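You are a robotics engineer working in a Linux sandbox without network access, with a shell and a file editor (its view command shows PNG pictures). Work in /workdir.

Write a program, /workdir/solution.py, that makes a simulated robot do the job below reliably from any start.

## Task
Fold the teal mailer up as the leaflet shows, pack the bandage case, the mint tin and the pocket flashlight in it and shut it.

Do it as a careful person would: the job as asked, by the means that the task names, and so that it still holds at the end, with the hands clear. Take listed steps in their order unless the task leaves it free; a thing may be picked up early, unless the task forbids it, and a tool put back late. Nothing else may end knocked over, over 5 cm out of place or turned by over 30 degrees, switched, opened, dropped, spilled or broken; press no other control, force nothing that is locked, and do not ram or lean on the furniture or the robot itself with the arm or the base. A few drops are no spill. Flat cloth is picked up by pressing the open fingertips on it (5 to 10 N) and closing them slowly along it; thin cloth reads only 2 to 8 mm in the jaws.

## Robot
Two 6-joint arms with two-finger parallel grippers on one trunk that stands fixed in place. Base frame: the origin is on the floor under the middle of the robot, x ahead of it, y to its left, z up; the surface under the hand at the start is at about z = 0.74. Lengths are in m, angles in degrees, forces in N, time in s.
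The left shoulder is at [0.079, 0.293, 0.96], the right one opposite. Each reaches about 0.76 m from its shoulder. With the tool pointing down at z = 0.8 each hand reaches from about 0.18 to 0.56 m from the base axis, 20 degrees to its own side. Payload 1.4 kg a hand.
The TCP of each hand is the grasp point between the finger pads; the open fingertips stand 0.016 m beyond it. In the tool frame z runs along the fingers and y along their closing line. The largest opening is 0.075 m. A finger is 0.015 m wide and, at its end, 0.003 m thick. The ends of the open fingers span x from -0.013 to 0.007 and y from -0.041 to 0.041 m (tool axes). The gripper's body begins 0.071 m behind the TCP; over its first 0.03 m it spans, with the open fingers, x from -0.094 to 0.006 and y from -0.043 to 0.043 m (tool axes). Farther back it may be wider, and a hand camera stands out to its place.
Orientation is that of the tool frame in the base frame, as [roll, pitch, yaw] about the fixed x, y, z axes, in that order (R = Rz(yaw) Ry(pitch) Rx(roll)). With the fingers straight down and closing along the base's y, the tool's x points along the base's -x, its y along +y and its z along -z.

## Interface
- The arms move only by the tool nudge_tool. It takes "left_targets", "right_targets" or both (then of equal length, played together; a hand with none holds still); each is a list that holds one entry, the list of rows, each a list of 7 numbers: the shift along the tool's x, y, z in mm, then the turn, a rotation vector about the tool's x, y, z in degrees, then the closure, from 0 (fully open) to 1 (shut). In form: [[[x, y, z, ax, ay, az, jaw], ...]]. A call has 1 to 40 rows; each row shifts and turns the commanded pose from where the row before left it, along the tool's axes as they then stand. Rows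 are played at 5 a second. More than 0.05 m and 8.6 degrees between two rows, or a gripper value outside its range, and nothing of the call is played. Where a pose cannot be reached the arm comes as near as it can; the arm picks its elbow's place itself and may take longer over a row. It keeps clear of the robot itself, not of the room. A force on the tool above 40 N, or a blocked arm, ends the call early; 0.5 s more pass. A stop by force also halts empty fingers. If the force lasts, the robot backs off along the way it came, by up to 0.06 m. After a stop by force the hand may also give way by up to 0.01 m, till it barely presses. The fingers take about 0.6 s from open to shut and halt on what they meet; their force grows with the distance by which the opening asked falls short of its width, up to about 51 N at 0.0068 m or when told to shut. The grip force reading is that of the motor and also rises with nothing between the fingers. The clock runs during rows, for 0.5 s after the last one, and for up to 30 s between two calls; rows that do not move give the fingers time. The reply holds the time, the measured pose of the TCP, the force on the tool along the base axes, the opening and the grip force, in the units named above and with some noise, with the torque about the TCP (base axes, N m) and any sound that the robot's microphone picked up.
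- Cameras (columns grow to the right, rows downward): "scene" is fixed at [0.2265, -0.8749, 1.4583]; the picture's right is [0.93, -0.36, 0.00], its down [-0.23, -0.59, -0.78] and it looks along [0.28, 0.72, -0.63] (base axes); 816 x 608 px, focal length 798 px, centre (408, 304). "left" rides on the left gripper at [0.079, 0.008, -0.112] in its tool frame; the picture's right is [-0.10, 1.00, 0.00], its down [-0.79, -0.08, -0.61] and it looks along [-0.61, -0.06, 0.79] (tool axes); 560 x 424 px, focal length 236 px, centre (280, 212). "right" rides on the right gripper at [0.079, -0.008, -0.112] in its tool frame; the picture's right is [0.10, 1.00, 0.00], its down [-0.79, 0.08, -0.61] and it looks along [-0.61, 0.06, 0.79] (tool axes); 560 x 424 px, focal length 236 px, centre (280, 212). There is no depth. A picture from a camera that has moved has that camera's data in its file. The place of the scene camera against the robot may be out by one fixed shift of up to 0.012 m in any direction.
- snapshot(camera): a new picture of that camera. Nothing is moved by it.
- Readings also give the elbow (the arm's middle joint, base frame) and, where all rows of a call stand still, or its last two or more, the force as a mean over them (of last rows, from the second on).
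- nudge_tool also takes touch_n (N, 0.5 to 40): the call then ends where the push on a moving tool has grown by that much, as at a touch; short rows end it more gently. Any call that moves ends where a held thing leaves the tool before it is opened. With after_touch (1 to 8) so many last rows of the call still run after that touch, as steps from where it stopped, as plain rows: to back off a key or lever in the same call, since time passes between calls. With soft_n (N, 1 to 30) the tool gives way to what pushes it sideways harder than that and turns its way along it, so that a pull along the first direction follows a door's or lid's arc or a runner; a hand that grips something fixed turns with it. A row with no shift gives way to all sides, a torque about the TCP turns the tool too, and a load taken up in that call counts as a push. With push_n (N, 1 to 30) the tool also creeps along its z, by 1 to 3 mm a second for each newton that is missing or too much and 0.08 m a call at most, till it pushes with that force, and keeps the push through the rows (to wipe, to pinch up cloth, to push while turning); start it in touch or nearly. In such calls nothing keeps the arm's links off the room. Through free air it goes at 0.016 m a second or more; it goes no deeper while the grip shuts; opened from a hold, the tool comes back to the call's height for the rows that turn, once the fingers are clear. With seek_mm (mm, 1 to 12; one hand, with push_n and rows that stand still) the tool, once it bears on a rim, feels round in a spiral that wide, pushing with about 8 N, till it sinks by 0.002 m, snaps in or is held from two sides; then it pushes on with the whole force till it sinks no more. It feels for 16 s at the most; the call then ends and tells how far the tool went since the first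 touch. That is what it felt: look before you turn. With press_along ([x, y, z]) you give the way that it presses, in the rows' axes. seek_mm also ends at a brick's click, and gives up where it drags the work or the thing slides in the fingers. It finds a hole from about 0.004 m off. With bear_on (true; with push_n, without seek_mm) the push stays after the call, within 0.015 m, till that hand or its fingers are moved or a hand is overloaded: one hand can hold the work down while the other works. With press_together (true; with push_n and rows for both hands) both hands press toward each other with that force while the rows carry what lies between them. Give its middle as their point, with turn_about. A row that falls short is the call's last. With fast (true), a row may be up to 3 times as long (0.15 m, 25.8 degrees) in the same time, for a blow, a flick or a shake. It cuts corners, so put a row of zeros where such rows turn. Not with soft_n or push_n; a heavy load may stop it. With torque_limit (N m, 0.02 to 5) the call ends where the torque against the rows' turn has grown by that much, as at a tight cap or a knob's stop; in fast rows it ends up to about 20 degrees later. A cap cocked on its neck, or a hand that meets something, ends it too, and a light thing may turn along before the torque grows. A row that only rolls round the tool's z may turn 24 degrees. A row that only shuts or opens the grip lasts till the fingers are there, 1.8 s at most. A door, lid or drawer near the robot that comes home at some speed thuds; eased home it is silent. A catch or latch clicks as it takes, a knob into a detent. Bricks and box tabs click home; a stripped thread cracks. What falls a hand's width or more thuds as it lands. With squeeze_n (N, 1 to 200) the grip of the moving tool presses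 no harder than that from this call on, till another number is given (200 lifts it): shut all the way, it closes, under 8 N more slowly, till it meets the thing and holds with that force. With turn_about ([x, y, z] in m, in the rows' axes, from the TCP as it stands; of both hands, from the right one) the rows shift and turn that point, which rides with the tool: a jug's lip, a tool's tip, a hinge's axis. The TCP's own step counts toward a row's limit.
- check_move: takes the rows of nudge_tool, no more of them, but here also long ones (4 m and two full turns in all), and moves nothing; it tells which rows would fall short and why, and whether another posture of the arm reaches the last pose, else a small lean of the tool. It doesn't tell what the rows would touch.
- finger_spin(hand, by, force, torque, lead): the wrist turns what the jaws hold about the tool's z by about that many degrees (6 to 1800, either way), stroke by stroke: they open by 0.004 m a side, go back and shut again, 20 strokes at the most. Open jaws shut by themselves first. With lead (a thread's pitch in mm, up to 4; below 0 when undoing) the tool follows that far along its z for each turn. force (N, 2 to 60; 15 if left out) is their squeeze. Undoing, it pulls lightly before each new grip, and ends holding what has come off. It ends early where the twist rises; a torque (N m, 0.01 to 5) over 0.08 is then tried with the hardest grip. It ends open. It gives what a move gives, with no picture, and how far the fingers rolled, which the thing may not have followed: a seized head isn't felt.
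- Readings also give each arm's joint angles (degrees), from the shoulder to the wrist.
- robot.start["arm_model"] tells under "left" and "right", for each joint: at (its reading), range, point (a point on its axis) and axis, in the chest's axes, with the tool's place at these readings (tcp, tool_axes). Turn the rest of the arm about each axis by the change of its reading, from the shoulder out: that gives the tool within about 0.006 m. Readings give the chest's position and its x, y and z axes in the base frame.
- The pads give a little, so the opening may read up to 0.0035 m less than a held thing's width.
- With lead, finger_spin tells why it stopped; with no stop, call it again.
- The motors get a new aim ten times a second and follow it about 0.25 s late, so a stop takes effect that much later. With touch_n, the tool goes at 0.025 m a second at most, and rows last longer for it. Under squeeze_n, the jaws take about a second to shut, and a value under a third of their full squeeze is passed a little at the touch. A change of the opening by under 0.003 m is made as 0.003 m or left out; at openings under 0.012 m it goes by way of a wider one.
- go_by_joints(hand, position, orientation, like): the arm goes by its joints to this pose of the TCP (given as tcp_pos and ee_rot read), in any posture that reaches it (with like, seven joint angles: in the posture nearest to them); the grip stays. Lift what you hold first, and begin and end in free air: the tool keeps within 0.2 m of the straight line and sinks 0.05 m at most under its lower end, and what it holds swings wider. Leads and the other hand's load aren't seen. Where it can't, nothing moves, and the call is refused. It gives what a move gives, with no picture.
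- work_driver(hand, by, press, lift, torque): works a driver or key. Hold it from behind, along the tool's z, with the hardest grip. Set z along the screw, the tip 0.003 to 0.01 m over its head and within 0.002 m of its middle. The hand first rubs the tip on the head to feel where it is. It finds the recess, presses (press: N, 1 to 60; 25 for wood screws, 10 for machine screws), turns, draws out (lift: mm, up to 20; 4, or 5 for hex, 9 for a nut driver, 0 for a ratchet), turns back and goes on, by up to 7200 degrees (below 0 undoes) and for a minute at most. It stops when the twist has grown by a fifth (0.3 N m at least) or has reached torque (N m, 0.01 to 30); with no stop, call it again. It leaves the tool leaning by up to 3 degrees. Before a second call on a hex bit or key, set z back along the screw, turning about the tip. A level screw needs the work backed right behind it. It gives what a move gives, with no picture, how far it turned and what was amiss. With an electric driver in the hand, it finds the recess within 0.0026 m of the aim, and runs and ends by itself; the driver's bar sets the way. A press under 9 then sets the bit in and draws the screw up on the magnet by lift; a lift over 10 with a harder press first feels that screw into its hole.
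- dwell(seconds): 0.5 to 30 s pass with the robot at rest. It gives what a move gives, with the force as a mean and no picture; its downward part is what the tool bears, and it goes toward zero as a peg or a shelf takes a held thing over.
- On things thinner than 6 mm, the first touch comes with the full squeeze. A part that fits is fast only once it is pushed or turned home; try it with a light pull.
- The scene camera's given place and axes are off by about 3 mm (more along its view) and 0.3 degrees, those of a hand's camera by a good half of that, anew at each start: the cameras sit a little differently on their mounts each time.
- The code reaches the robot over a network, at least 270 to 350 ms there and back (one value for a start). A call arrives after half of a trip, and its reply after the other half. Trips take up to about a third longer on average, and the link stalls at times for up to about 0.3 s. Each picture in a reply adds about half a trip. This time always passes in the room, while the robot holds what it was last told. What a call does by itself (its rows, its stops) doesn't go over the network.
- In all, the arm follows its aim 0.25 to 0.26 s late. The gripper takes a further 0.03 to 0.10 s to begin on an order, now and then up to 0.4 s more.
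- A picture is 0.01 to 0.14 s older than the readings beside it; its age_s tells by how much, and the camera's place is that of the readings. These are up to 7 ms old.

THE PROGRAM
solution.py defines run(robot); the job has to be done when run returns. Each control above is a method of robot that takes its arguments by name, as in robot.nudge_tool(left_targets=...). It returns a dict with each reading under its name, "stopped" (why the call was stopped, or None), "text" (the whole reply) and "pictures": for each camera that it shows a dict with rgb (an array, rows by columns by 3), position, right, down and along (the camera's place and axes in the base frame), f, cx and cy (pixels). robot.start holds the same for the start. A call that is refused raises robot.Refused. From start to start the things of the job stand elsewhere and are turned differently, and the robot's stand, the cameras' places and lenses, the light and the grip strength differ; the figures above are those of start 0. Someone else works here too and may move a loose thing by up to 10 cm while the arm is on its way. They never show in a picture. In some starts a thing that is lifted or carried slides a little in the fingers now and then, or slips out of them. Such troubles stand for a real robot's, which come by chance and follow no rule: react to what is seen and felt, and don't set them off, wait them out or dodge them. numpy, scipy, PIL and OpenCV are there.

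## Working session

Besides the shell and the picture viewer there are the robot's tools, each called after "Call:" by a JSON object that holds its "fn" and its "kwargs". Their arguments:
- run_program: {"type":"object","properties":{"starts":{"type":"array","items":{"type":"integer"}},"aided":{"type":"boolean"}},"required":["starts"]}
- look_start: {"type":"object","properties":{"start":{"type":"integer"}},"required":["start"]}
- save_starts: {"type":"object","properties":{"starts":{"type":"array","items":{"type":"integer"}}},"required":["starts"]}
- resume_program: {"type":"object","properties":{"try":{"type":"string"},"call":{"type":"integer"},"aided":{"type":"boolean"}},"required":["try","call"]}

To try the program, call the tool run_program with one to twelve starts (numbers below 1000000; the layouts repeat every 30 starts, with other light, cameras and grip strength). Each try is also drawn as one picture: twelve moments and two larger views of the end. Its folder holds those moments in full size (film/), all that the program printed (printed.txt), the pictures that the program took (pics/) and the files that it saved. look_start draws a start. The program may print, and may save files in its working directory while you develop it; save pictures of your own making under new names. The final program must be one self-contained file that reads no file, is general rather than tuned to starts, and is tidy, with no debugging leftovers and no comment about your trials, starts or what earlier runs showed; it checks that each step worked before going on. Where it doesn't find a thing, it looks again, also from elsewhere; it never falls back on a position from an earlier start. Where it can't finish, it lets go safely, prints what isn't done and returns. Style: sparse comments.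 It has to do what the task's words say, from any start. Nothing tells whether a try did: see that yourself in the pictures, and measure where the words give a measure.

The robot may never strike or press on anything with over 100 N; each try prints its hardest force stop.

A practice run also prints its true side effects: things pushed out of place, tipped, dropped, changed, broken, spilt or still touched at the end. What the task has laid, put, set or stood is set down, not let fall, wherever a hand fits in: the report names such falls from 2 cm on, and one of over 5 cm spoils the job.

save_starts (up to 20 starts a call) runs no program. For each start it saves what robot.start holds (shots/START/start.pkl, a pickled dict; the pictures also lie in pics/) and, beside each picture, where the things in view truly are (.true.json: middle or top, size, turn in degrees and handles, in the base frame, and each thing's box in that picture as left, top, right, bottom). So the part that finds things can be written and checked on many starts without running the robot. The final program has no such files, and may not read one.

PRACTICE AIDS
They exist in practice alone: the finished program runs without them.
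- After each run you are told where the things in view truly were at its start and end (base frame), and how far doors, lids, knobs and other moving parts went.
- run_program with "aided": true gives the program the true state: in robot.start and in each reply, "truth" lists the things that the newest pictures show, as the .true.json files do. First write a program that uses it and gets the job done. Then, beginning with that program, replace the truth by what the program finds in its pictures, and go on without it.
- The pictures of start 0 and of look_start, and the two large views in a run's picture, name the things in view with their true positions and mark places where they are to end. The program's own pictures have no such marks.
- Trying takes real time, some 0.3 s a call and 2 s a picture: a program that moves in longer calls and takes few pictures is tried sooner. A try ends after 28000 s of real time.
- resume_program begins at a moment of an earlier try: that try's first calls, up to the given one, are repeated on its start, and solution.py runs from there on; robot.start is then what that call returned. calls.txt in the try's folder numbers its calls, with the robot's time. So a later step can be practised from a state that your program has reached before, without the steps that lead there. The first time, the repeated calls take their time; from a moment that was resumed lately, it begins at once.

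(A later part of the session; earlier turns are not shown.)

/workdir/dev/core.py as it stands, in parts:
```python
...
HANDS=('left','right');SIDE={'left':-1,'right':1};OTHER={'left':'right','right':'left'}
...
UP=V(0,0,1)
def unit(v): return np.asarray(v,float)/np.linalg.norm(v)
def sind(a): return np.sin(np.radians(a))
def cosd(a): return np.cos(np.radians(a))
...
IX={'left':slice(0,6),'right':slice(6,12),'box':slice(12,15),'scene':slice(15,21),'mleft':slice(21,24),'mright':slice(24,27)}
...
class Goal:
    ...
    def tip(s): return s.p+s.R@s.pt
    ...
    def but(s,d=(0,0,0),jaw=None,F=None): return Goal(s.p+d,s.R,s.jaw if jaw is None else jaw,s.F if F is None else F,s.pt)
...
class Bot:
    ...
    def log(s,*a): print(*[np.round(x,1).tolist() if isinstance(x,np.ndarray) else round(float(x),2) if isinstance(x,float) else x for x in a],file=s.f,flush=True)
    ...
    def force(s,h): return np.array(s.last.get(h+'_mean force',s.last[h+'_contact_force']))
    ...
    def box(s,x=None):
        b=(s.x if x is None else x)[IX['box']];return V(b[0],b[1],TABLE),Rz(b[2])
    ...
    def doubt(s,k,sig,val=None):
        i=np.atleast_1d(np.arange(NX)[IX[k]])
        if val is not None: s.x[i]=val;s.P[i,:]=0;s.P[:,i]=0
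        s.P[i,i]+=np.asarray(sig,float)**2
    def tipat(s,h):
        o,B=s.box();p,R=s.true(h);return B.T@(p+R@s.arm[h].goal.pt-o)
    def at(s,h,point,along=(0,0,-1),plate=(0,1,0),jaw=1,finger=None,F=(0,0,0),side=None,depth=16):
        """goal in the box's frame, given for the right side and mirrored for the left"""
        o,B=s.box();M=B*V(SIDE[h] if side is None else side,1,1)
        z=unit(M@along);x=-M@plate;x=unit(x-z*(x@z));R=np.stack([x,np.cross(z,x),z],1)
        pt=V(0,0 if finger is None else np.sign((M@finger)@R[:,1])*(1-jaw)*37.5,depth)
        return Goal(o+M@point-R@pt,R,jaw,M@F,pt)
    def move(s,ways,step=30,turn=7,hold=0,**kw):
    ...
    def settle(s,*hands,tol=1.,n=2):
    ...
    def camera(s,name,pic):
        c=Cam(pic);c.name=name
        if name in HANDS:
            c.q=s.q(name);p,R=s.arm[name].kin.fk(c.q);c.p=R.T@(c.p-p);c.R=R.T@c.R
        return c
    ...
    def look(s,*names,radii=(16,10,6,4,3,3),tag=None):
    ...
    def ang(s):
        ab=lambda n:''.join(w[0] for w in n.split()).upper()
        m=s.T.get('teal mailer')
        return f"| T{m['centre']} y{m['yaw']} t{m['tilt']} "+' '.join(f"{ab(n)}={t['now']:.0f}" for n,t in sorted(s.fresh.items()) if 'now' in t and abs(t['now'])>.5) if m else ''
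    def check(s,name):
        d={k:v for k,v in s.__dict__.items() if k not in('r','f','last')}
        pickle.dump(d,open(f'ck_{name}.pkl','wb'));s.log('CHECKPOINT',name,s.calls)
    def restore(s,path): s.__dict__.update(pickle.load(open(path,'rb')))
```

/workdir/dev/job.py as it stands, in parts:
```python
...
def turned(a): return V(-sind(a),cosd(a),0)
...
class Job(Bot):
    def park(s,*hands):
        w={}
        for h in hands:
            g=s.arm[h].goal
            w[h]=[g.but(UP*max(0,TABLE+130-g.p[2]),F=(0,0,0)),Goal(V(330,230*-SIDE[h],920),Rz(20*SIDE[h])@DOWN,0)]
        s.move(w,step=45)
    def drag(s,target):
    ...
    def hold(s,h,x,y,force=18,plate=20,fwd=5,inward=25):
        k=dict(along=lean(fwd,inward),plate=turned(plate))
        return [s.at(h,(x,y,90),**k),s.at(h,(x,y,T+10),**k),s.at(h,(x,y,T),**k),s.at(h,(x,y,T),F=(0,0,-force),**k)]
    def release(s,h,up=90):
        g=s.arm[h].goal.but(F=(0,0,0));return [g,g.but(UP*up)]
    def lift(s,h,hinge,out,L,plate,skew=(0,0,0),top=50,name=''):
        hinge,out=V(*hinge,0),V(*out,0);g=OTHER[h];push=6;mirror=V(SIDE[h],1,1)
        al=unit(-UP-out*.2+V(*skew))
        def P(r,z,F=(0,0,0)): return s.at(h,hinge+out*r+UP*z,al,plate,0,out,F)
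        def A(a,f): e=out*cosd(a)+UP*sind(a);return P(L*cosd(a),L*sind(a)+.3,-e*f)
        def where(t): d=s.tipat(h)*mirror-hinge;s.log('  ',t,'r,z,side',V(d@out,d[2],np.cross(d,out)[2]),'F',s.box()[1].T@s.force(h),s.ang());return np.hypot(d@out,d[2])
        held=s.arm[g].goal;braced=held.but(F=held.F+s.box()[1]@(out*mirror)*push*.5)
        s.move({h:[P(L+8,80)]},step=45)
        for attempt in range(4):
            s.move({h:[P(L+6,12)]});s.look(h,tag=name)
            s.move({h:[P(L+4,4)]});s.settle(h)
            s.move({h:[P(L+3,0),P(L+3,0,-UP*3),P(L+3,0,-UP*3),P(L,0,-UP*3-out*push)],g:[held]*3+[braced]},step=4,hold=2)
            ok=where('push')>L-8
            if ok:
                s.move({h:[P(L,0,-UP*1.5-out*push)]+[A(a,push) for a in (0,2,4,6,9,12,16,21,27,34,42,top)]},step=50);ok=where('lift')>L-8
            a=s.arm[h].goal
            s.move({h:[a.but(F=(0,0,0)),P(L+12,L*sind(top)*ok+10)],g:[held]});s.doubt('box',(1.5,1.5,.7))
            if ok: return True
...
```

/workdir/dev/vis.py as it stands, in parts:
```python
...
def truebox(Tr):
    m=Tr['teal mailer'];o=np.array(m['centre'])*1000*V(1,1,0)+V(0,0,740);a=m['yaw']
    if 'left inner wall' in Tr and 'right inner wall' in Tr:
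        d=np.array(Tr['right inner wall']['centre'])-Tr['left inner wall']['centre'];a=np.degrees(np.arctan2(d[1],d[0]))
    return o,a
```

```bash
cd /workdir; cat > solution.py <<'EOF'
import sys; sys.path.insert(0,'/workdir/dev')
from job import *
def run(robot):
    s=Job(robot);s.restore('/workdir/runs/019_start30/ck_bears.pkl')
    s.move({'left':s.hold('left',55,25,22,plate=70,inward=30)})
    h='right';hinge=V(50,-61.5,0);out=V(0,-1,0);L=70.5;B=s.box()[1]
    def P(r,z,F=(0,0,0),t=.2,j=0): return s.at(h,hinge+out*r+UP*z,unit(-UP-out*t+V(-.45,0,0)),turned(90),j,out,F)
    def lg(t):
        a=s.fresh['front wall']['now'];F=-B.T@s.force(h);d=s.tipat(h)-hinge;e=out*cosd(a)+UP*sind(a);n=UP*cosd(a)-out*sind(a)
        s.log(t,'a',a,'tip r,n',V(d@e,d@n),'F r,t',V(F@e,F@n),s.ang()[:32])
    s.move({h:[P(L+8,80),P(L+6,12)]},step=45);s.look(h)
    s.move({h:[P(L+4,4),P(L+4,0,-UP*3)]})
    held=s.arm['left'].goal
    s.move({h:[P(L,0,-UP*3-out*9)],'left':[held.but(F=held.F+B@out*7)]},hold=2);lg('push')
    for a in (0,3,6,10,15,20,30,40,50):
        e=out*cosd(a)+UP*sind(a);n=UP*cosd(a)-out*sind(a)
        s.move({h:[P((L-2)*cosd(a),(L-2)*sind(a)-3,-e*9+n*min(a/3,2))]},hold=2);lg(a)
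    s.move({h:[s.arm[h].goal.but(F=(0,0,0)),P(L+5,60)],'left':[held]});lg('rest')
    s.move({h:[P(L+3,50,t=.3,j=1),P(L+3,8,t=.3,j=1)]});r=L-17
    def E(a,f=2.5): return P(L*cosd(a)+1,max(4,L*sind(a)-16),-out*f,.3,1)
    def A(a,f=3): return P(r*cosd(a)+3*sind(a),r*sind(a)+T-5*cosd(a)*(a>90),f*(UP*cosd(a)-out*sind(a)),.3*min(1,(180-a)/90),1)
    for a in (25,40,55,70): s.move({h:[E(a)]},hold=2);lg(a)
    for a in (90,110,130,150,165,178): s.move({h:[A(a)]},hold=2);lg(a)
    s.move({h:[A(180,9)]},hold=2);lg(180)
    for a in (170,155,135,115,95,80): s.move({h:[A(a,0)]},hold=2);lg(a)
    s.move({h:[P(25,L+35,t=.3,j=1)],'left':s.release('left')});s.doubt('front',5,92);s.doubt('box',(3,3,1))
    s.park(*HANDS);s.look('scene',*HANDS,tag='end');s.log(s.ang());s.check('front')
EOF
```

```text
(no output)
```

Call:
{"fn": "resume_program", "kwargs": {"try": "019_start30", "call": 38, "aided": true}}

```text
start 30: the program ran to its end; ended at 139 s after 38 calls; force stops 0; side effects: none; picture: runs/021_start30/film.png
truly, at the start (base frame, m): teal mailer middle [0.404, -0.029, 0.741], turned -96.0 degrees; bandage case middle [0.353, 0.296, 0.748], turned 60.0 degrees; teal mailer inside top [0.408, -0.029, 0.743], turned -96.0 degrees; mint tin middle [0.558, 0.266, 0.748], turned 144.0 degrees; pocket flashlight middle [0.424, -0.342, 0.748], turned -22.0 degrees; teal mailer left front ear middle [0.323, 0.108, 0.741], turned to -0.0 degrees (shut 90.0, open 0.0); teal mailer right front ear middle [0.295, -0.145, 0.741], turned to -0.0 degrees (shut 90.0, open 0.0); teal mailer front wall middle [0.308, -0.018, 0.741], turned to 0.0 degrees (shut 90.0, open 0.0); teal mailer right outer wall middle [0.389, -0.167, 0.741], turned to 0.0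 degrees (shut 90.0, open 0.0); teal mailer left outer wall middle [0.42, 0.109, 0.741], turned to 0.0 degrees (shut 90.0, open 0.0); teal mailer left wall top middle [0.424, 0.148, 0.741], turned to 0.0 degrees (shut 90.0, open 0.0); teal mailer right wall top middle [0.385, -0.206, 0.741], turned to 0.0 degrees (shut 90.0, open 0.0); teal mailer left inner wall middle [0.428, 0.186, 0.741], turned to 0.0 degrees (shut 90.0, open 0.0); teal mailer right inner wall middle [0.38, -0.244, 0.741], turned to 0.0 degrees (shut 90.0, open 0.0); teal mailer right back ear middle [0.485, -0.166, 0.741], turned to 0.0 degrees (shut 90.0, open 0.0); teal mailer back wall middle [0.501, -0.04, 0.741], turned to -0.0 degrees (shut 90.0, open 0.0)
truly, at the end (base frame, m): teal mailer middle [0.385, -0.002, 0.741], turned -86.0 degrees; bandage case middle [0.346, 0.303, 0.748], turned 48.0 degrees; teal mailer inside top [0.389, -0.002, 0.743], turned -86.0 degrees; mint tin middle [0.558, 0.266, 0.748], turned 144.0 degrees; pocket flashlight middle [0.424, -0.342, 0.748], turned -22.0 degrees; teal mailer left inner wall middle [0.371, 0.213, 0.742], turned to 0.0 degrees (shut 90.0, open 0.0); teal mailer left wall top middle [0.374, 0.175, 0.742], turned to 0.1 degrees (shut 90.0, open 0.0); teal mailer right front ear middle [0.299, -0.136, 0.749], turned to 0.0 degrees (shut 90.0, open 0.0); teal mailer right inner wall middle [0.4, -0.218, 0.742], turned to -0.0 degrees (shut 90.0, open 0.0); teal mailer right wall top middle [0.397, -0.18, 0.742], turned to 0.0 degrees (shut 90.0, open 0.0); teal mailer left front ear middle [0.282, 0.119, 0.749], turned to 0.0 degrees (shut 90.0, open 0.0); teal mailer left outer wall middle [0.376, 0.136, 0.742], turned to 0.0 degrees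 (shut 90.0, open 0.0); teal mailer right outer wall middle [0.395, -0.141, 0.742], turned to 0.0 degrees (shut 90.0, open 0.0); teal mailer left back ear middle [0.474, 0.102, 0.769], turned to 94.4 degrees (shut 90.0, open 0.0); teal mailer right back ear middle [0.487, -0.094, 0.769], turned to 94.0 degrees (shut 90.0, open 0.0); teal mailer front wall middle [0.29, -0.009, 0.75], turned to 13.1 degrees (shut 90.0, open 0.0)
truly, parts that move: teal mailer left front ear turns from 90 (shut) to 0 (open) degrees: -0 at the start, -0 to -0 on the way, 0 at the end; teal mailer right front ear turns from 90 (shut) to 0 (open) degrees: -0 at the start, -0 to -0 on the way, 0 at the end; teal mailer front wall turns from 90 (shut) to 0 (open) degrees: 0 at the start, 0 to 33.7 on the way, 13.1 at the end; teal mailer right outer wall turns from 90 (shut) to 0 (open) degrees: 0 at the start, 0 to 0 on the way, 0 at the end; teal mailer left outer wall turns from 90 (shut) to 0 (open) degrees: 0 at the start, 0 to 0 on the way, 0 at the end; teal mailer left wall top turns from 90 (shut) to 0 (open) degrees: 0 at the start, 0 to 0.1 on the way, 0.1 at the end; teal mailer right wall top turns from 90 (shut) to 0 (open) degrees: 0 at the start, 0 to 0 on the way, 0 at the end; teal mailer left inner wall turns from 90 (shut) to 0 (open) degrees: 0 at the start, 0 to 0 on the way, 0 at the end
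```

```bash
cd /workdir; d=$(ls -d runs/*|tail -1); echo $d; cat $d/log.txt | cut -c1-190; cp $d/v*end.png tmp/a.png
```

```text
runs/021_start30
push a 0.4 tip r,n [64.4, -3.8] F r,t [-8.5, 0.3] | T[0.378, 0.001, 0.741] y-91.0 
0 a 0.7 tip r,n [63.3, -3.7] F r,t [-10.1, -0.5] | T[0.378, 0.001, 0.741] y-90.0 
3 a 1.7 tip r,n [62.9, -3.3] F r,t [-7.3, 3.2] | T[0.379, 0.001, 0.741] y-90.0 
6 a 5.2 tip r,n [61.5, -2.7] F r,t [-6.9, 3.7] | T[0.379, 0.0, 0.741] y-90.0 t0
10 a 7.2 tip r,n [61.0, -2.5] F r,t [-7.1, 4.0] | T[0.38, 0.0, 0.741] y-90.0 t0 
15 a 11.2 tip r,n [60.2, -1.6] F r,t [-6.5, 4.7] | T[0.38, 0.0, 0.741] y-89.0 t0 
20 a 14.1 tip r,n [57.9, -0.1] F r,t [-5.5, 6.0] | T[0.382, -0.001, 0.741] y-88.0
30 a 21.1 tip r,n [56.4, 2.2] F r,t [-4.2, 6.1] | T[0.383, -0.001, 0.741] y-88.0
40 a 27.7 tip r,n [55.4, 4.6] F r,t [-3.4, 6.3] | T[0.384, -0.002, 0.741] y-87.0
50 a 33.7 tip r,n [56.1, 6.1] F r,t [-2.4, 5.5] | T[0.384, -0.002, 0.741] y-87.0
rest a 12.5 tip r,n [86.9, 42.8] F r,t [2.7, 0.4] | T[0.384, -0.002, 0.741] y-87.0
25 a 13.6 tip r,n [60.6, 1.5] F r,t [-1.6, 2.6] | T[0.384, -0.002, 0.741] y-87.0
40 a 22.5 tip r,n [61.3, 5.3] F r,t [-1.4, 3.6] | T[0.384, -0.002, 0.741] y-87.0
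55 a 13.1 tip r,n [40.4, 41.1] F r,t [-0.7, 1.4] | T[0.385, -0.002, 0.741] y-86.0
70 a 13.1 tip r,n [22.5, 56.1] F r,t [-0.4, 1.2] | T[0.385, -0.002, 0.741] y-86.0
90 a 13.1 tip r,n [-2.1, 68.0] F r,t [-2.1, -0.2] | T[0.385, -0.002, 0.741] y-86.0
110 a 13.1 tip r,n [-18.5, 66.5] F r,t [-1.8, 0.1] | T[0.385, -0.002, 0.741] y-86.0
130 a 13.1 tip r,n [-32.0, 55.5] F r,t [-1.9, 0.4] | T[0.385, -0.002, 0.741] y-86.0
150 a 13.1 tip r,n [-41.9, 41.7] F r,t [-2.0, 0.0] | T[0.385, -0.002, 0.741] y-86.0
165 a 13.1 tip r,n [-45.6, 27.3] F r,t [-2.1, -0.1] | T[0.385, -0.002, 0.741] y-86.0
178 a 13.1 tip r,n [-45.6, 14.6] F r,t [-2.5, -0.6] | T[0.385, -0.002, 0.741] y-86.0
180 a 13.1 tip r,n [-45.6, 13.4] F r,t [-3.0, -6.8] | T[0.385, -0.002, 0.741] y-86.0
170 a 13.1 tip r,n [-45.7, 24.6] F r,t [2.3, 0.3] | T[0.385, -0.002, 0.741] y-86.0
155 a 13.1 tip r,n [-38.3, 37.9] F r,t [2.2, -0.1] | T[0.385, -0.002, 0.741] y-86.0
135 a 13.1 tip r,n [-24.9, 50.1] F r,t [2.1, 0.2] | T[0.385, -0.002, 0.741] y-86.0
115 a 13.1 tip r,n [-8.1, 55.2] F r,t [1.9, 0.4] | T[0.385, -0.002, 0.741] y-86.0
95 a 13.1 tip r,n [8.8, 54.9] F r,t [1.8, 0.0] | T[0.385, -0.002, 0.741] y-86.0
80 a 13.1 tip r,n [23.9, 50.3] F r,t [2.0, 0.3] | T[0.385, -0.002, 0.741] y-86.0
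look end [(214, 397), (199, 379), (206, 371)] med 0.22 box [390.2, -2.6, -86.2] front=92 bearR=91 bearL=87
| T[0.385, -0.002, 0.741] y-86.0 t0 FW=13 LBE=94 RBE=94
CHECKPOINT front 76
```

View /workdir/tmp/a.png

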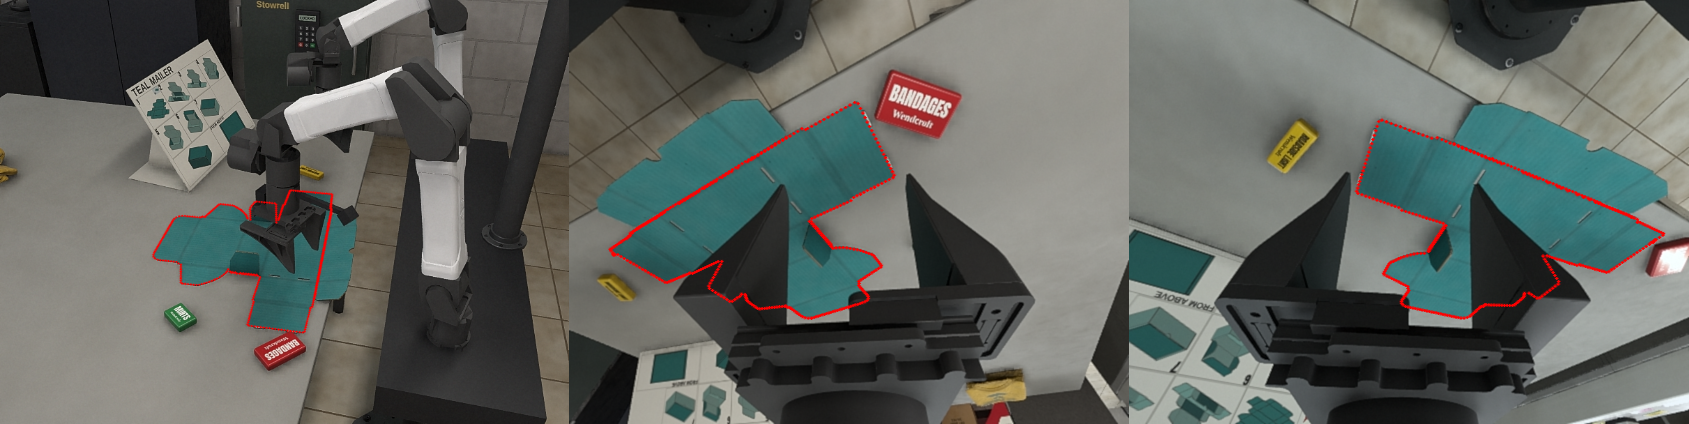

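```bash
cd /workdir
python3 - <<'EOF'
s=open('dev/job.py').read()
i=s.index("    def lift(")
s=s[:i]+'''    def work(s,h,way,brace=.8,**kw):
        """one hand works while the other, pressing the card down, takes up its sideways push"""
        g=OTHER[h];held=s.arm[g].goal;hw=[];ww=[]
        for w in way:
            F=w.F*V(1,1,0);f=np.linalg.norm(F);line=unit((held.tip()-w.tip())*V(1,1,0))
            if F@line>.75*f>0: F=F+.7*(line*f*f/(F@line)-F)
            ww.append(w.but(F=F+w.F*UP));hw.append(held.but(F=held.F*UP-F*brace))
        return s.move({h:ww,g:hw},**kw)
    def lift(s,h,hinge,out,L,plate,skew=(0,0,0),top=50,name='',stiff=1.2):
        hinge,out=V(*hinge,0),V(*out,0);push=4.5+1.3*stiff;mirror=V(SIDE[h],1,1)
        al=unit(-UP-out*.22+V(*skew));low=6*np.hypot(*skew[:2])*.8
        def P(r,z,F=(0,0,0)): return s.at(h,hinge+out*r+UP*(z+low),al,plate,0,out,F)
        def A(a): e=out*cosd(a)+UP*sind(a);return P((L-1)*cosd(a),(L-1)*sind(a),-e*push+(UP*cosd(a)-out*sind(a))*stiff*min(a/12,1))
        def where(t): d=s.tipat(h)*mirror-hinge;s.log('  ',t,'r,z,side',V(d@out,d[2],np.cross(d,out)[2]),'F',s.box()[1].T@s.force(h),s.ang());return np.hypot(d@out,d[2])
        s.move({h:[P(L+8,80)]},step=45)
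        for attempt in range(4):
            s.move({h:[P(L+6,12)]});s.look(h,tag=name)
            s.move({h:[P(L+4,4)]});s.settle(h)
            s.work(h,[P(L+3,0),P(L+3,0,-UP*3),P(L+3,0,-UP*3),P(L,0,-UP*3-out*push)],step=4,hold=2)
            ok=where('push')>L-12
            if ok:
                s.work(h,[P(L,0,-UP*1.5-out*push)]+[A(a) for a in (0,2,4,6,9,12,16,21,27,34,42,top)],step=50);ok=where('lift')>L-14
            s.work(h,[s.arm[h].goal.but(F=(0,0,0)),P(L+12,L*sind(top)*ok*.7+10)]);s.doubt('box',(1.5,1.5,.7))
            if ok: return True
    def sweep(s,h,hinge,out,L,plate,skew=(0,0,0),stiff=1.2,debug=None):
        hinge,out=V(*hinge,0),V(*out,0);r=L-19
        def P(r,z,t,F=(0,0,0)): return s.at(h,hinge+out*r+UP*z,unit(-UP-out*t+V(*skew)),plate,.45,out,F)
        def E(u): return P((L-14)*(1-u),6+(r-6)*u,.45,-out*stiff*(1.6-.1*u)+UP*stiff*(1-u)*.7*(u>0))
        def A(a,f=1): return P(r*cosd(a),r*sind(a)+(a-90)/90*2*T,.45-.3*(a-90)/90,f*stiff*(.75+a/120)*(UP*cosd(a)-out*sind(a)))
        s.move({h:[P(L+10,L*.6,.45),P(L+8,6,.45)]})
        w=[E(u) for u in (0,.25,.5,.75,1)]+[A(a) for a in (105,120,135,150,165,178)]+[A(180,1+4/(2.25*stiff))]
        if debug:
            for g in w:
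                s.work(h,[g],step=15,hold=2);a=s.fresh[debug]['now'];F=-s.box()[1].T@s.force(h);d=s.tipat(h)-hinge;e=out*cosd(a)+UP*sind(a);n=UP*cosd(a)-out*sind(a)
                s.log('a',a,'tip r,n',V(d@e,d@n),'F r,t',V(F@e,F@n),s.ang()[:32])
        else: s.work(h,w,step=15,hold=2)
        s.log('  flat',s.tipat(h),s.ang())
        s.work(h,[A(a,f) for a,f in ((170,.7),(155,.5),(135,.3),(115,.1),(95,0))]+[P(12,r,.45),P(25,L+25,.45)],step=25);s.doubt('box',(1.5,1.5,.7));s.log('  free',s.ang())
    def front(s):
        k=dict(plate=turned(90),skew=(-.45,0,0),stiff=3.5)
        s.move({'left':s.hold('left',20,5,22,plate=80,inward=32)})
        s.lift('right',(25,-61.5),(0,-1),70.5,name='front',**k)
        s.move({'left':s.release('left',15)+s.hold('left',45,30,22,plate=80,inward=35)[1:]})
        s.doubt('front',10,18);s.look('right',tag='front')
        s.sweep('right',(45,-61.5),(0,-1),70.5,debug='front wall',**k);s.doubt('front',5,90)
        s.move({'left':s.release('left')})
    def back_ear(s,h):
        g=OTHER[h];n='bear'+h[0].upper()
        s.move({g:s.hold(g,45,35,15)})
        k=dict(plate=turned(0),skew=(0,.15,0))
        s.lift(h,(99.8,90),(1,0),58.2,name=n,**k)
        s.sweep(h,(99.8,95),(1,0),58.2,**k);s.doubt(n,5,92)
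        s.move({g:s.release(g)})
'''
open('dev/job.py','w').write(s)
EOF
cat > solution.py <<'EOF'
import sys; sys.path.insert(0,'/workdir/dev')
from job import *
def run(robot):
    s=Job(robot);o,a=truebox(s.T);s.x[IX['box']]=o[0],o[1],a
    s.look(*[s.camera(n,robot.start['pictures'][n]) for n in('scene','left','right')],radii=(30,20,12,8,5,3,3),tag='start')
    s.drag(V(418,0,-90));s.check('placed')
    s.back_ear('right');s.back_ear('left');s.check('bears')
    s.front();s.park(*HANDS);s.look('scene',*HANDS,tag='end');s.log(s.ang());s.check('front')
EOF
```

```text
(no output)
```

Call:
{"fn": "run_program", "kwargs": {"starts": [30], "aided": true}}

```text
start 30: the program ran to its end; ended at 133 s after 79 calls; force stops 0; side effects: none; picture: runs/022_start30/film.png
truly, at the start (base frame, m): teal mailer middle [0.404, -0.029, 0.741], turned -96.0 degrees; bandage case middle [0.353, 0.296, 0.748], turned 60.0 degrees; teal mailer inside top [0.408, -0.029, 0.743], turned -96.0 degrees; mint tin middle [0.558, 0.266, 0.748], turned 144.0 degrees; pocket flashlight middle [0.424, -0.342, 0.748], turned -22.0 degrees; teal mailer left front ear middle [0.323, 0.108, 0.741], turned to -0.0 degrees (shut 90.0, open 0.0); teal mailer right front ear middle [0.295, -0.145, 0.741], turned to -0.0 degrees (shut 90.0, open 0.0); teal mailer front wall middle [0.308, -0.018, 0.741], turned to 0.0 degrees (shut 90.0, open 0.0); teal mailer right outer wall middle [0.389, -0.167, 0.741], turned to 0.0 degrees (shut 90.0, open 0.0); teal mailer left outer wall middle [0.42, 0.109, 0.741], turned to 0.0 degrees (shut 90.0, open 0.0); teal mailer left wall top middle [0.424, 0.148, 0.741], turned to 0.0 degrees (shut 90.0, open 0.0); teal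 mailer right wall top middle [0.385, -0.206, 0.741], turned to 0.0 degrees (shut 90.0, open 0.0); teal mailer left inner wall middle [0.428, 0.186, 0.741], turned to 0.0 degrees (shut 90.0, open 0.0); teal mailer right inner wall middle [0.38, -0.244, 0.741], turned to 0.0 degrees (shut 90.0, open 0.0); teal mailer right back ear middle [0.485, -0.166, 0.741], turned to 0.0 degrees (shut 90.0, open 0.0); teal mailer back wall middle [0.501, -0.04, 0.741], turned to -0.0 degrees (shut 90.0, open 0.0)
truly, at the end (base frame, m): teal mailer middle [0.405, -0.004, 0.741], turned -90.0 degrees; bandage case middle [0.353, 0.296, 0.748], turned 60.0 degrees; mint tin middle [0.558, 0.266, 0.748], turned 144.0 degrees; pocket flashlight middle [0.424, -0.342, 0.748], turned -22.0 degrees; teal mailer right inner wall middle [0.404, -0.22, 0.742], turned to -0.0 degrees (shut 90.0, open 0.0); teal mailer right wall top middle [0.404, -0.182, 0.742], turned to 0.0 degrees (shut 90.0, open 0.0); teal mailer right front ear middle [0.309, -0.131, 0.742], turned to 0.0 degrees (shut 90.0, open 0.0); teal mailer left inner wall middle [0.407, 0.212, 0.742], turned to 0.0 degrees (shut 90.0, open 0.0); teal mailer left front ear middle [0.31, 0.124, 0.742], turned to 0.0 degrees (shut 90.0, open 0.0); teal mailer right outer wall middle [0.404, -0.143, 0.742], turned to 0.0 degrees (shut 90.0, open 0.0); teal mailer left wall top middle [0.406, 0.174, 0.742], turned to 0.1 degrees (shut 90.0, open 0.0); teal mailer left outer wall middle [0.406, 0.135, 0.742], turned to 0.0 degrees (shut 90.0, open 0.0); teal mailer right back ear middle [0.5, -0.102, 0.769], turned to 94.8 degrees (shut 90.0, open 0.0); teal mailer left back ear middle [0.502, 0.093, 0.769], turned to 94.9 degrees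 (shut 90.0, open 0.0); teal mailer front wall middle [0.309, -0.003, 0.742], turned to 1.1 degrees (shut 90.0, open 0.0); teal mailer back wall middle [0.502, -0.004, 0.742], turned to 0.0 degrees (shut 90.0, open 0.0)
truly, parts that move: teal mailer left front ear turns from 90 (shut) to 0 (open) degrees: -0 at the start, -0 to -0 on the way, 0 at the end; teal mailer right front ear turns from 90 (shut) to 0 (open) degrees: -0 at the start, -0 to -0 on the way, 0 at the end; teal mailer front wall turns from 90 (shut) to 0 (open) degrees: 0 at the start, 0 to 1.3 on the way, 1.1 at the end; teal mailer right outer wall turns from 90 (shut) to 0 (open) degrees: 0 at the start, 0 to 0 on the way, 0 at the end; teal mailer left outer wall turns from 90 (shut) to 0 (open) degrees: 0 at the start, 0 to 0 on the way, 0 at the end; teal mailer left wall top turns from 90 (shut) to 0 (open) degrees: 0 at the start, 0 to 0.1 on the way, 0.1 at the end; teal mailer right wall top turns from 90 (shut) to 0 (open) degrees: 0 at the start, 0 to 0 on the way, 0 at the end; teal mailer left inner wall turns from 90 (shut) to 0 (open) degrees: 0 at the start, 0 to 0 on the way, 0 at the end
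```

```bash
cd /workdir; d=$(ls -d runs/*|tail -1); echo $d; cat $d/log.txt | cut -c1-170
```

```text
runs/022_start30
look start [(264, 322), (262, 319), (255, 320)] med 0.25 box [410.2, -28.7, -96.0] 
[[-141.1, 1.3, 5.2], [134.5, 5.2, 0.3]] [[0.9, -2.5, 3.8], [-3.7, -1.8, 3.5]]
look drag [(200, 311), (213, 306)] med 0.29 box [420.1, -7.8, -92.0] 
| T[0.411, -0.006, 0.742] y-92.0 t0 
CHECKPOINT placed 6
look bearR [(128, 180)] med 0.26 box [418.3, -7.5, -92.2] 
   push r,z,side [55.6, -0.4, 1.4] F [7.2, 0.0, 2.6] | T[0.411, -0.006, 0.741] y-92.0 t0 
   lift r,z,side [39.9, 40.6, 1.3] F [4.2, 3.6, 2.5] | T[0.411, -0.006, 0.741] y-92.0 t0 RBE=45
  flat [61.3, 89.4, 6.9] | T[0.411, -0.006, 0.741] y-92.0 t0 RBE=172
  free | T[0.411, -0.006, 0.741] y-92.0 t0 RBE=95
look bearL [(128, 179)] med 0.22 box [419.7, -8.5, -92.2] bearR=91
   push r,z,side [56.2, 0.5, 2.4] F [-7.3, -1.6, 4.2] | T[0.411, -0.006, 0.741] y-92.0 t0 RBE=95
   lift r,z,side [47.5, 32.0, 1.9] F [-7.4, 0.5, 1.4] | T[0.411, -0.006, 0.741] y-92.0 t0 LBE=33 RBE=95
  flat [-62.9, 91.1, 8.1] | T[0.411, -0.006, 0.741] y-92.0 t0 LBE=172 RBE=95
  free | T[0.411, -0.006, 0.741] y-92.0 t0 LBE=95 RBE=95
CHECKPOINT bears 34
look front [(102, 162)] med 0.21 box [420.0, -8.2, -92.4] bearR=91 bearL=90
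EXTRA left hand out of reach, approached as far as the arm can row 7 (row 7: the arm would meet the other arm; short by 0.008 m and 2.0 degrees)
EXTRA right hand out of reach, approached as far as the arm can row 7 (row 7: the arm would meet the other arm; short by 0.022 m and 4.0 degrees)
STOP None
   push r,z,side [29.6, 10.1, -0.1] F [2.1, -6.7, 0.7] | T[0.411, -0.006, 0.741] y-92.0 t0 LBE=95 RBE=95
EXTRA right hand out of reach, approached as far as the arm can row 2 (row 2: the arm would meet the other arm; short by 0.024 m and 2.0 degrees)
STOP None
EXTRA right hand out of reach, approached as far as the arm can row 1 (row 1: the arm would meet the other arm; short by 0.02 m and 2.0 degrees)
STOP None
look front [(105, 166)] med 0.25 box [420.8, -8.8, -92.7] bearR=91 bearL=90
EXTRA right hand out of reach, approached as far as the arm can row 1 (row 1: the arm would meet the other arm; short by 0.011 m and 1.0 degrees)
STOP None
EXTRA right hand out of reach, approached as far as the arm can row 1 (row 1: the arm would meet the other arm; short by 0.005 m and 1.0 degrees)
STOP None
   push r,z,side [32.1, 9.6, -0.6] F [2.2, -7.4, 1.8] | T[0.411, -0.006, 0.741] y-92.0 t0 LBE=95 RBE=95
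EXTRA right hand out of reach, approached as far as the arm can row 2 (row 2: the arm would meet the other arm; short by 0.02 m and 1.0 degrees)
STOP None
EXTRA right hand out of reach, approached as far as the arm can row 1 (row 1: the arm would meet the other arm; short by 0.018 m and 1.0 degrees)
STOP None
look front [(105, 166)] med 0.2 box [420.6, -8.9, -92.6] bearR=91 bearL=90
EXTRA right hand out of reach, approached as far as the arm can row 1 (row 1: the arm would meet the other arm; short by 0.012 m and 1.0 degrees)
STOP None
EXTRA right hand out of reach, approached as far as the arm can row 1 (row 1: the arm would meet the other arm; short by 0.006 m and 1.0 degrees)
STOP None
   push r,z,side [32.1, 9.4, -0.4] F [0.5, -5.9, 1.4] | T[0.412, -0.006, 0.741] y-92.0 t0 LBE=95 RBE=95
EXTRA right hand out of reach, approached as far as the arm can row 2 (row 2: the arm would meet the other arm; short by 0.021 m and 1.0 degrees)
STOP None
EXTRA right hand out of reach, approached as far as the arm can row 1 (row 1: the arm would meet the other arm; short by 0.018 m and 1.0 degrees)
STOP None
look front [(103, 167)] med 0.16 box [420.6, -8.8, -92.6] bearR=91 bearL=90
EXTRA right hand out of reach, approached as far as the arm can row 1 (row 1: the arm would meet the other arm; short by 0.011 m and 1.0 degrees)
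STOP None
EXTRA right hand out of reach, approached as far as the arm can row 1 (row 1: the arm would meet the other arm; short by 0.005 m and 1.0 degrees)
STOP None
   push r,z,side [32.2, 9.4, -0.3] F [1.2, -6.2, 0.5] | T[0.412, -0.006, 0.741] y-92.0 t0 LBE=95 RBE=95
EXTRA right hand out of reach, approached as far as the arm can row 2 (row 2: the arm would meet the other arm; short by 0.021 m and 1.0 degrees)
STOP None
EXTRA stopped in row 11 (left hand) the arm was blocked (hand on something outside); the commanded pose is now the measured one
STOP stopped in row 11 (left hand): the arm was blocked (hand on something outside); the commanded pose is now the measured one
look front [(105, 166)] med 0.22 box [419.1, -8.5, -92.4] bearR=91 bearL=90
a 1.2 tip r,n [24.6, 28.7] F r,t [-1.3, -1.6] | T[0.405, -0.008, 0.741] y-90.0
a 1.2 tip r,n [1.1, 52.6] F r,t [-0.6, 1.5] | T[0.404, -0.008, 0.741] y-90.0
a 1.2 tip r,n [-11.4, 63.1] F r,t [-0.6, 1.4] | T[0.403, -0.008, 0.741] y-90.0
a 1.2 tip r,n [-23.8, 73.9] F r,t [-0.4, 1.7] | T[0.403, -0.008, 0.741] y-90.0
a 1.2 tip r,n [-30.4, 72.1] F r,t [-0.8, 1.2] | T[0.402, -0.009, 0.741] y-90.0
a 1.2 tip r,n [-44.4, 67.7] F r,t [-2.1, -0.2] | T[0.402, -0.009, 0.741] y-90.0
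a 1.2 tip r,n [-51.2, 53.9] F r,t [-2.2, 0.4] | T[0.402, -0.009, 0.741] y-90.0
a 1.2 tip r,n [-53.9, 38.3] F r,t [-2.5, -0.2] | T[0.402, -0.009, 0.741] y-90.0
a 1.2 tip r,n [-55.9, 24.3] F r,t [-2.8, -1.6] | T[0.402, -0.008, 0.741] y-90.0
a 1.1 tip r,n [-56.9, 20.6] F r,t [-4.0, -6.8] | T[0.403, -0.007, 0.741] y-90.0
a 1.1 tip r,n [-56.1, 16.7] F r,t [-4.5, -11.5] | T[0.405, -0.004, 0.741] y-90.0
a 1.1 tip r,n [-55.2, 14.2] F r,t [-2.7, -14.6] | T[0.405, -0.004, 0.741] y-90.0
  flat [41.3, -6.0, 13.2] | T[0.405, -0.004, 0.741] y-90.0 t0 FW=1 LBE=95 RBE=95
  free | T[0.405, -0.004, 0.741] y-90.0 t0 FW=1 LBE=95 RBE=95
look end [(203, 377), (145, 371), (190, 367)] med 0.22 box [413.2, -2.9, -90.4] front=91 bearR=91 bearL=90
| T[0.405, -0.004, 0.741] y-90.0 t0 FW=1 LBE=95 RBE=95
CHECKPOINT front 79
```

```bash
cd /workdir; wc -l dev/*.py solution.py; cat solution.py
```

```text
  160 dev/core.py
   88 dev/job.py
  117 dev/lib0.py
  124 dev/vis.py
    8 solution.py
  497 total
import sys; sys.path.insert(0,'/workdir/dev')
from job import *
def run(robot):
    s=Job(robot);o,a=truebox(s.T);s.x[IX['box']]=o[0],o[1],a
    s.look(*[s.camera(n,robot.start['pictures'][n]) for n in('scene','left','right')],radii=(30,20,12,8,5,3,3),tag='start')
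    s.drag(V(418,0,-90));s.check('placed')
    s.back_ear('right');s.back_ear('left');s.check('bears')
    s.front();s.park(*HANDS);s.look('scene',*HANDS,tag='end');s.log(s.ang());s.check('front')
```

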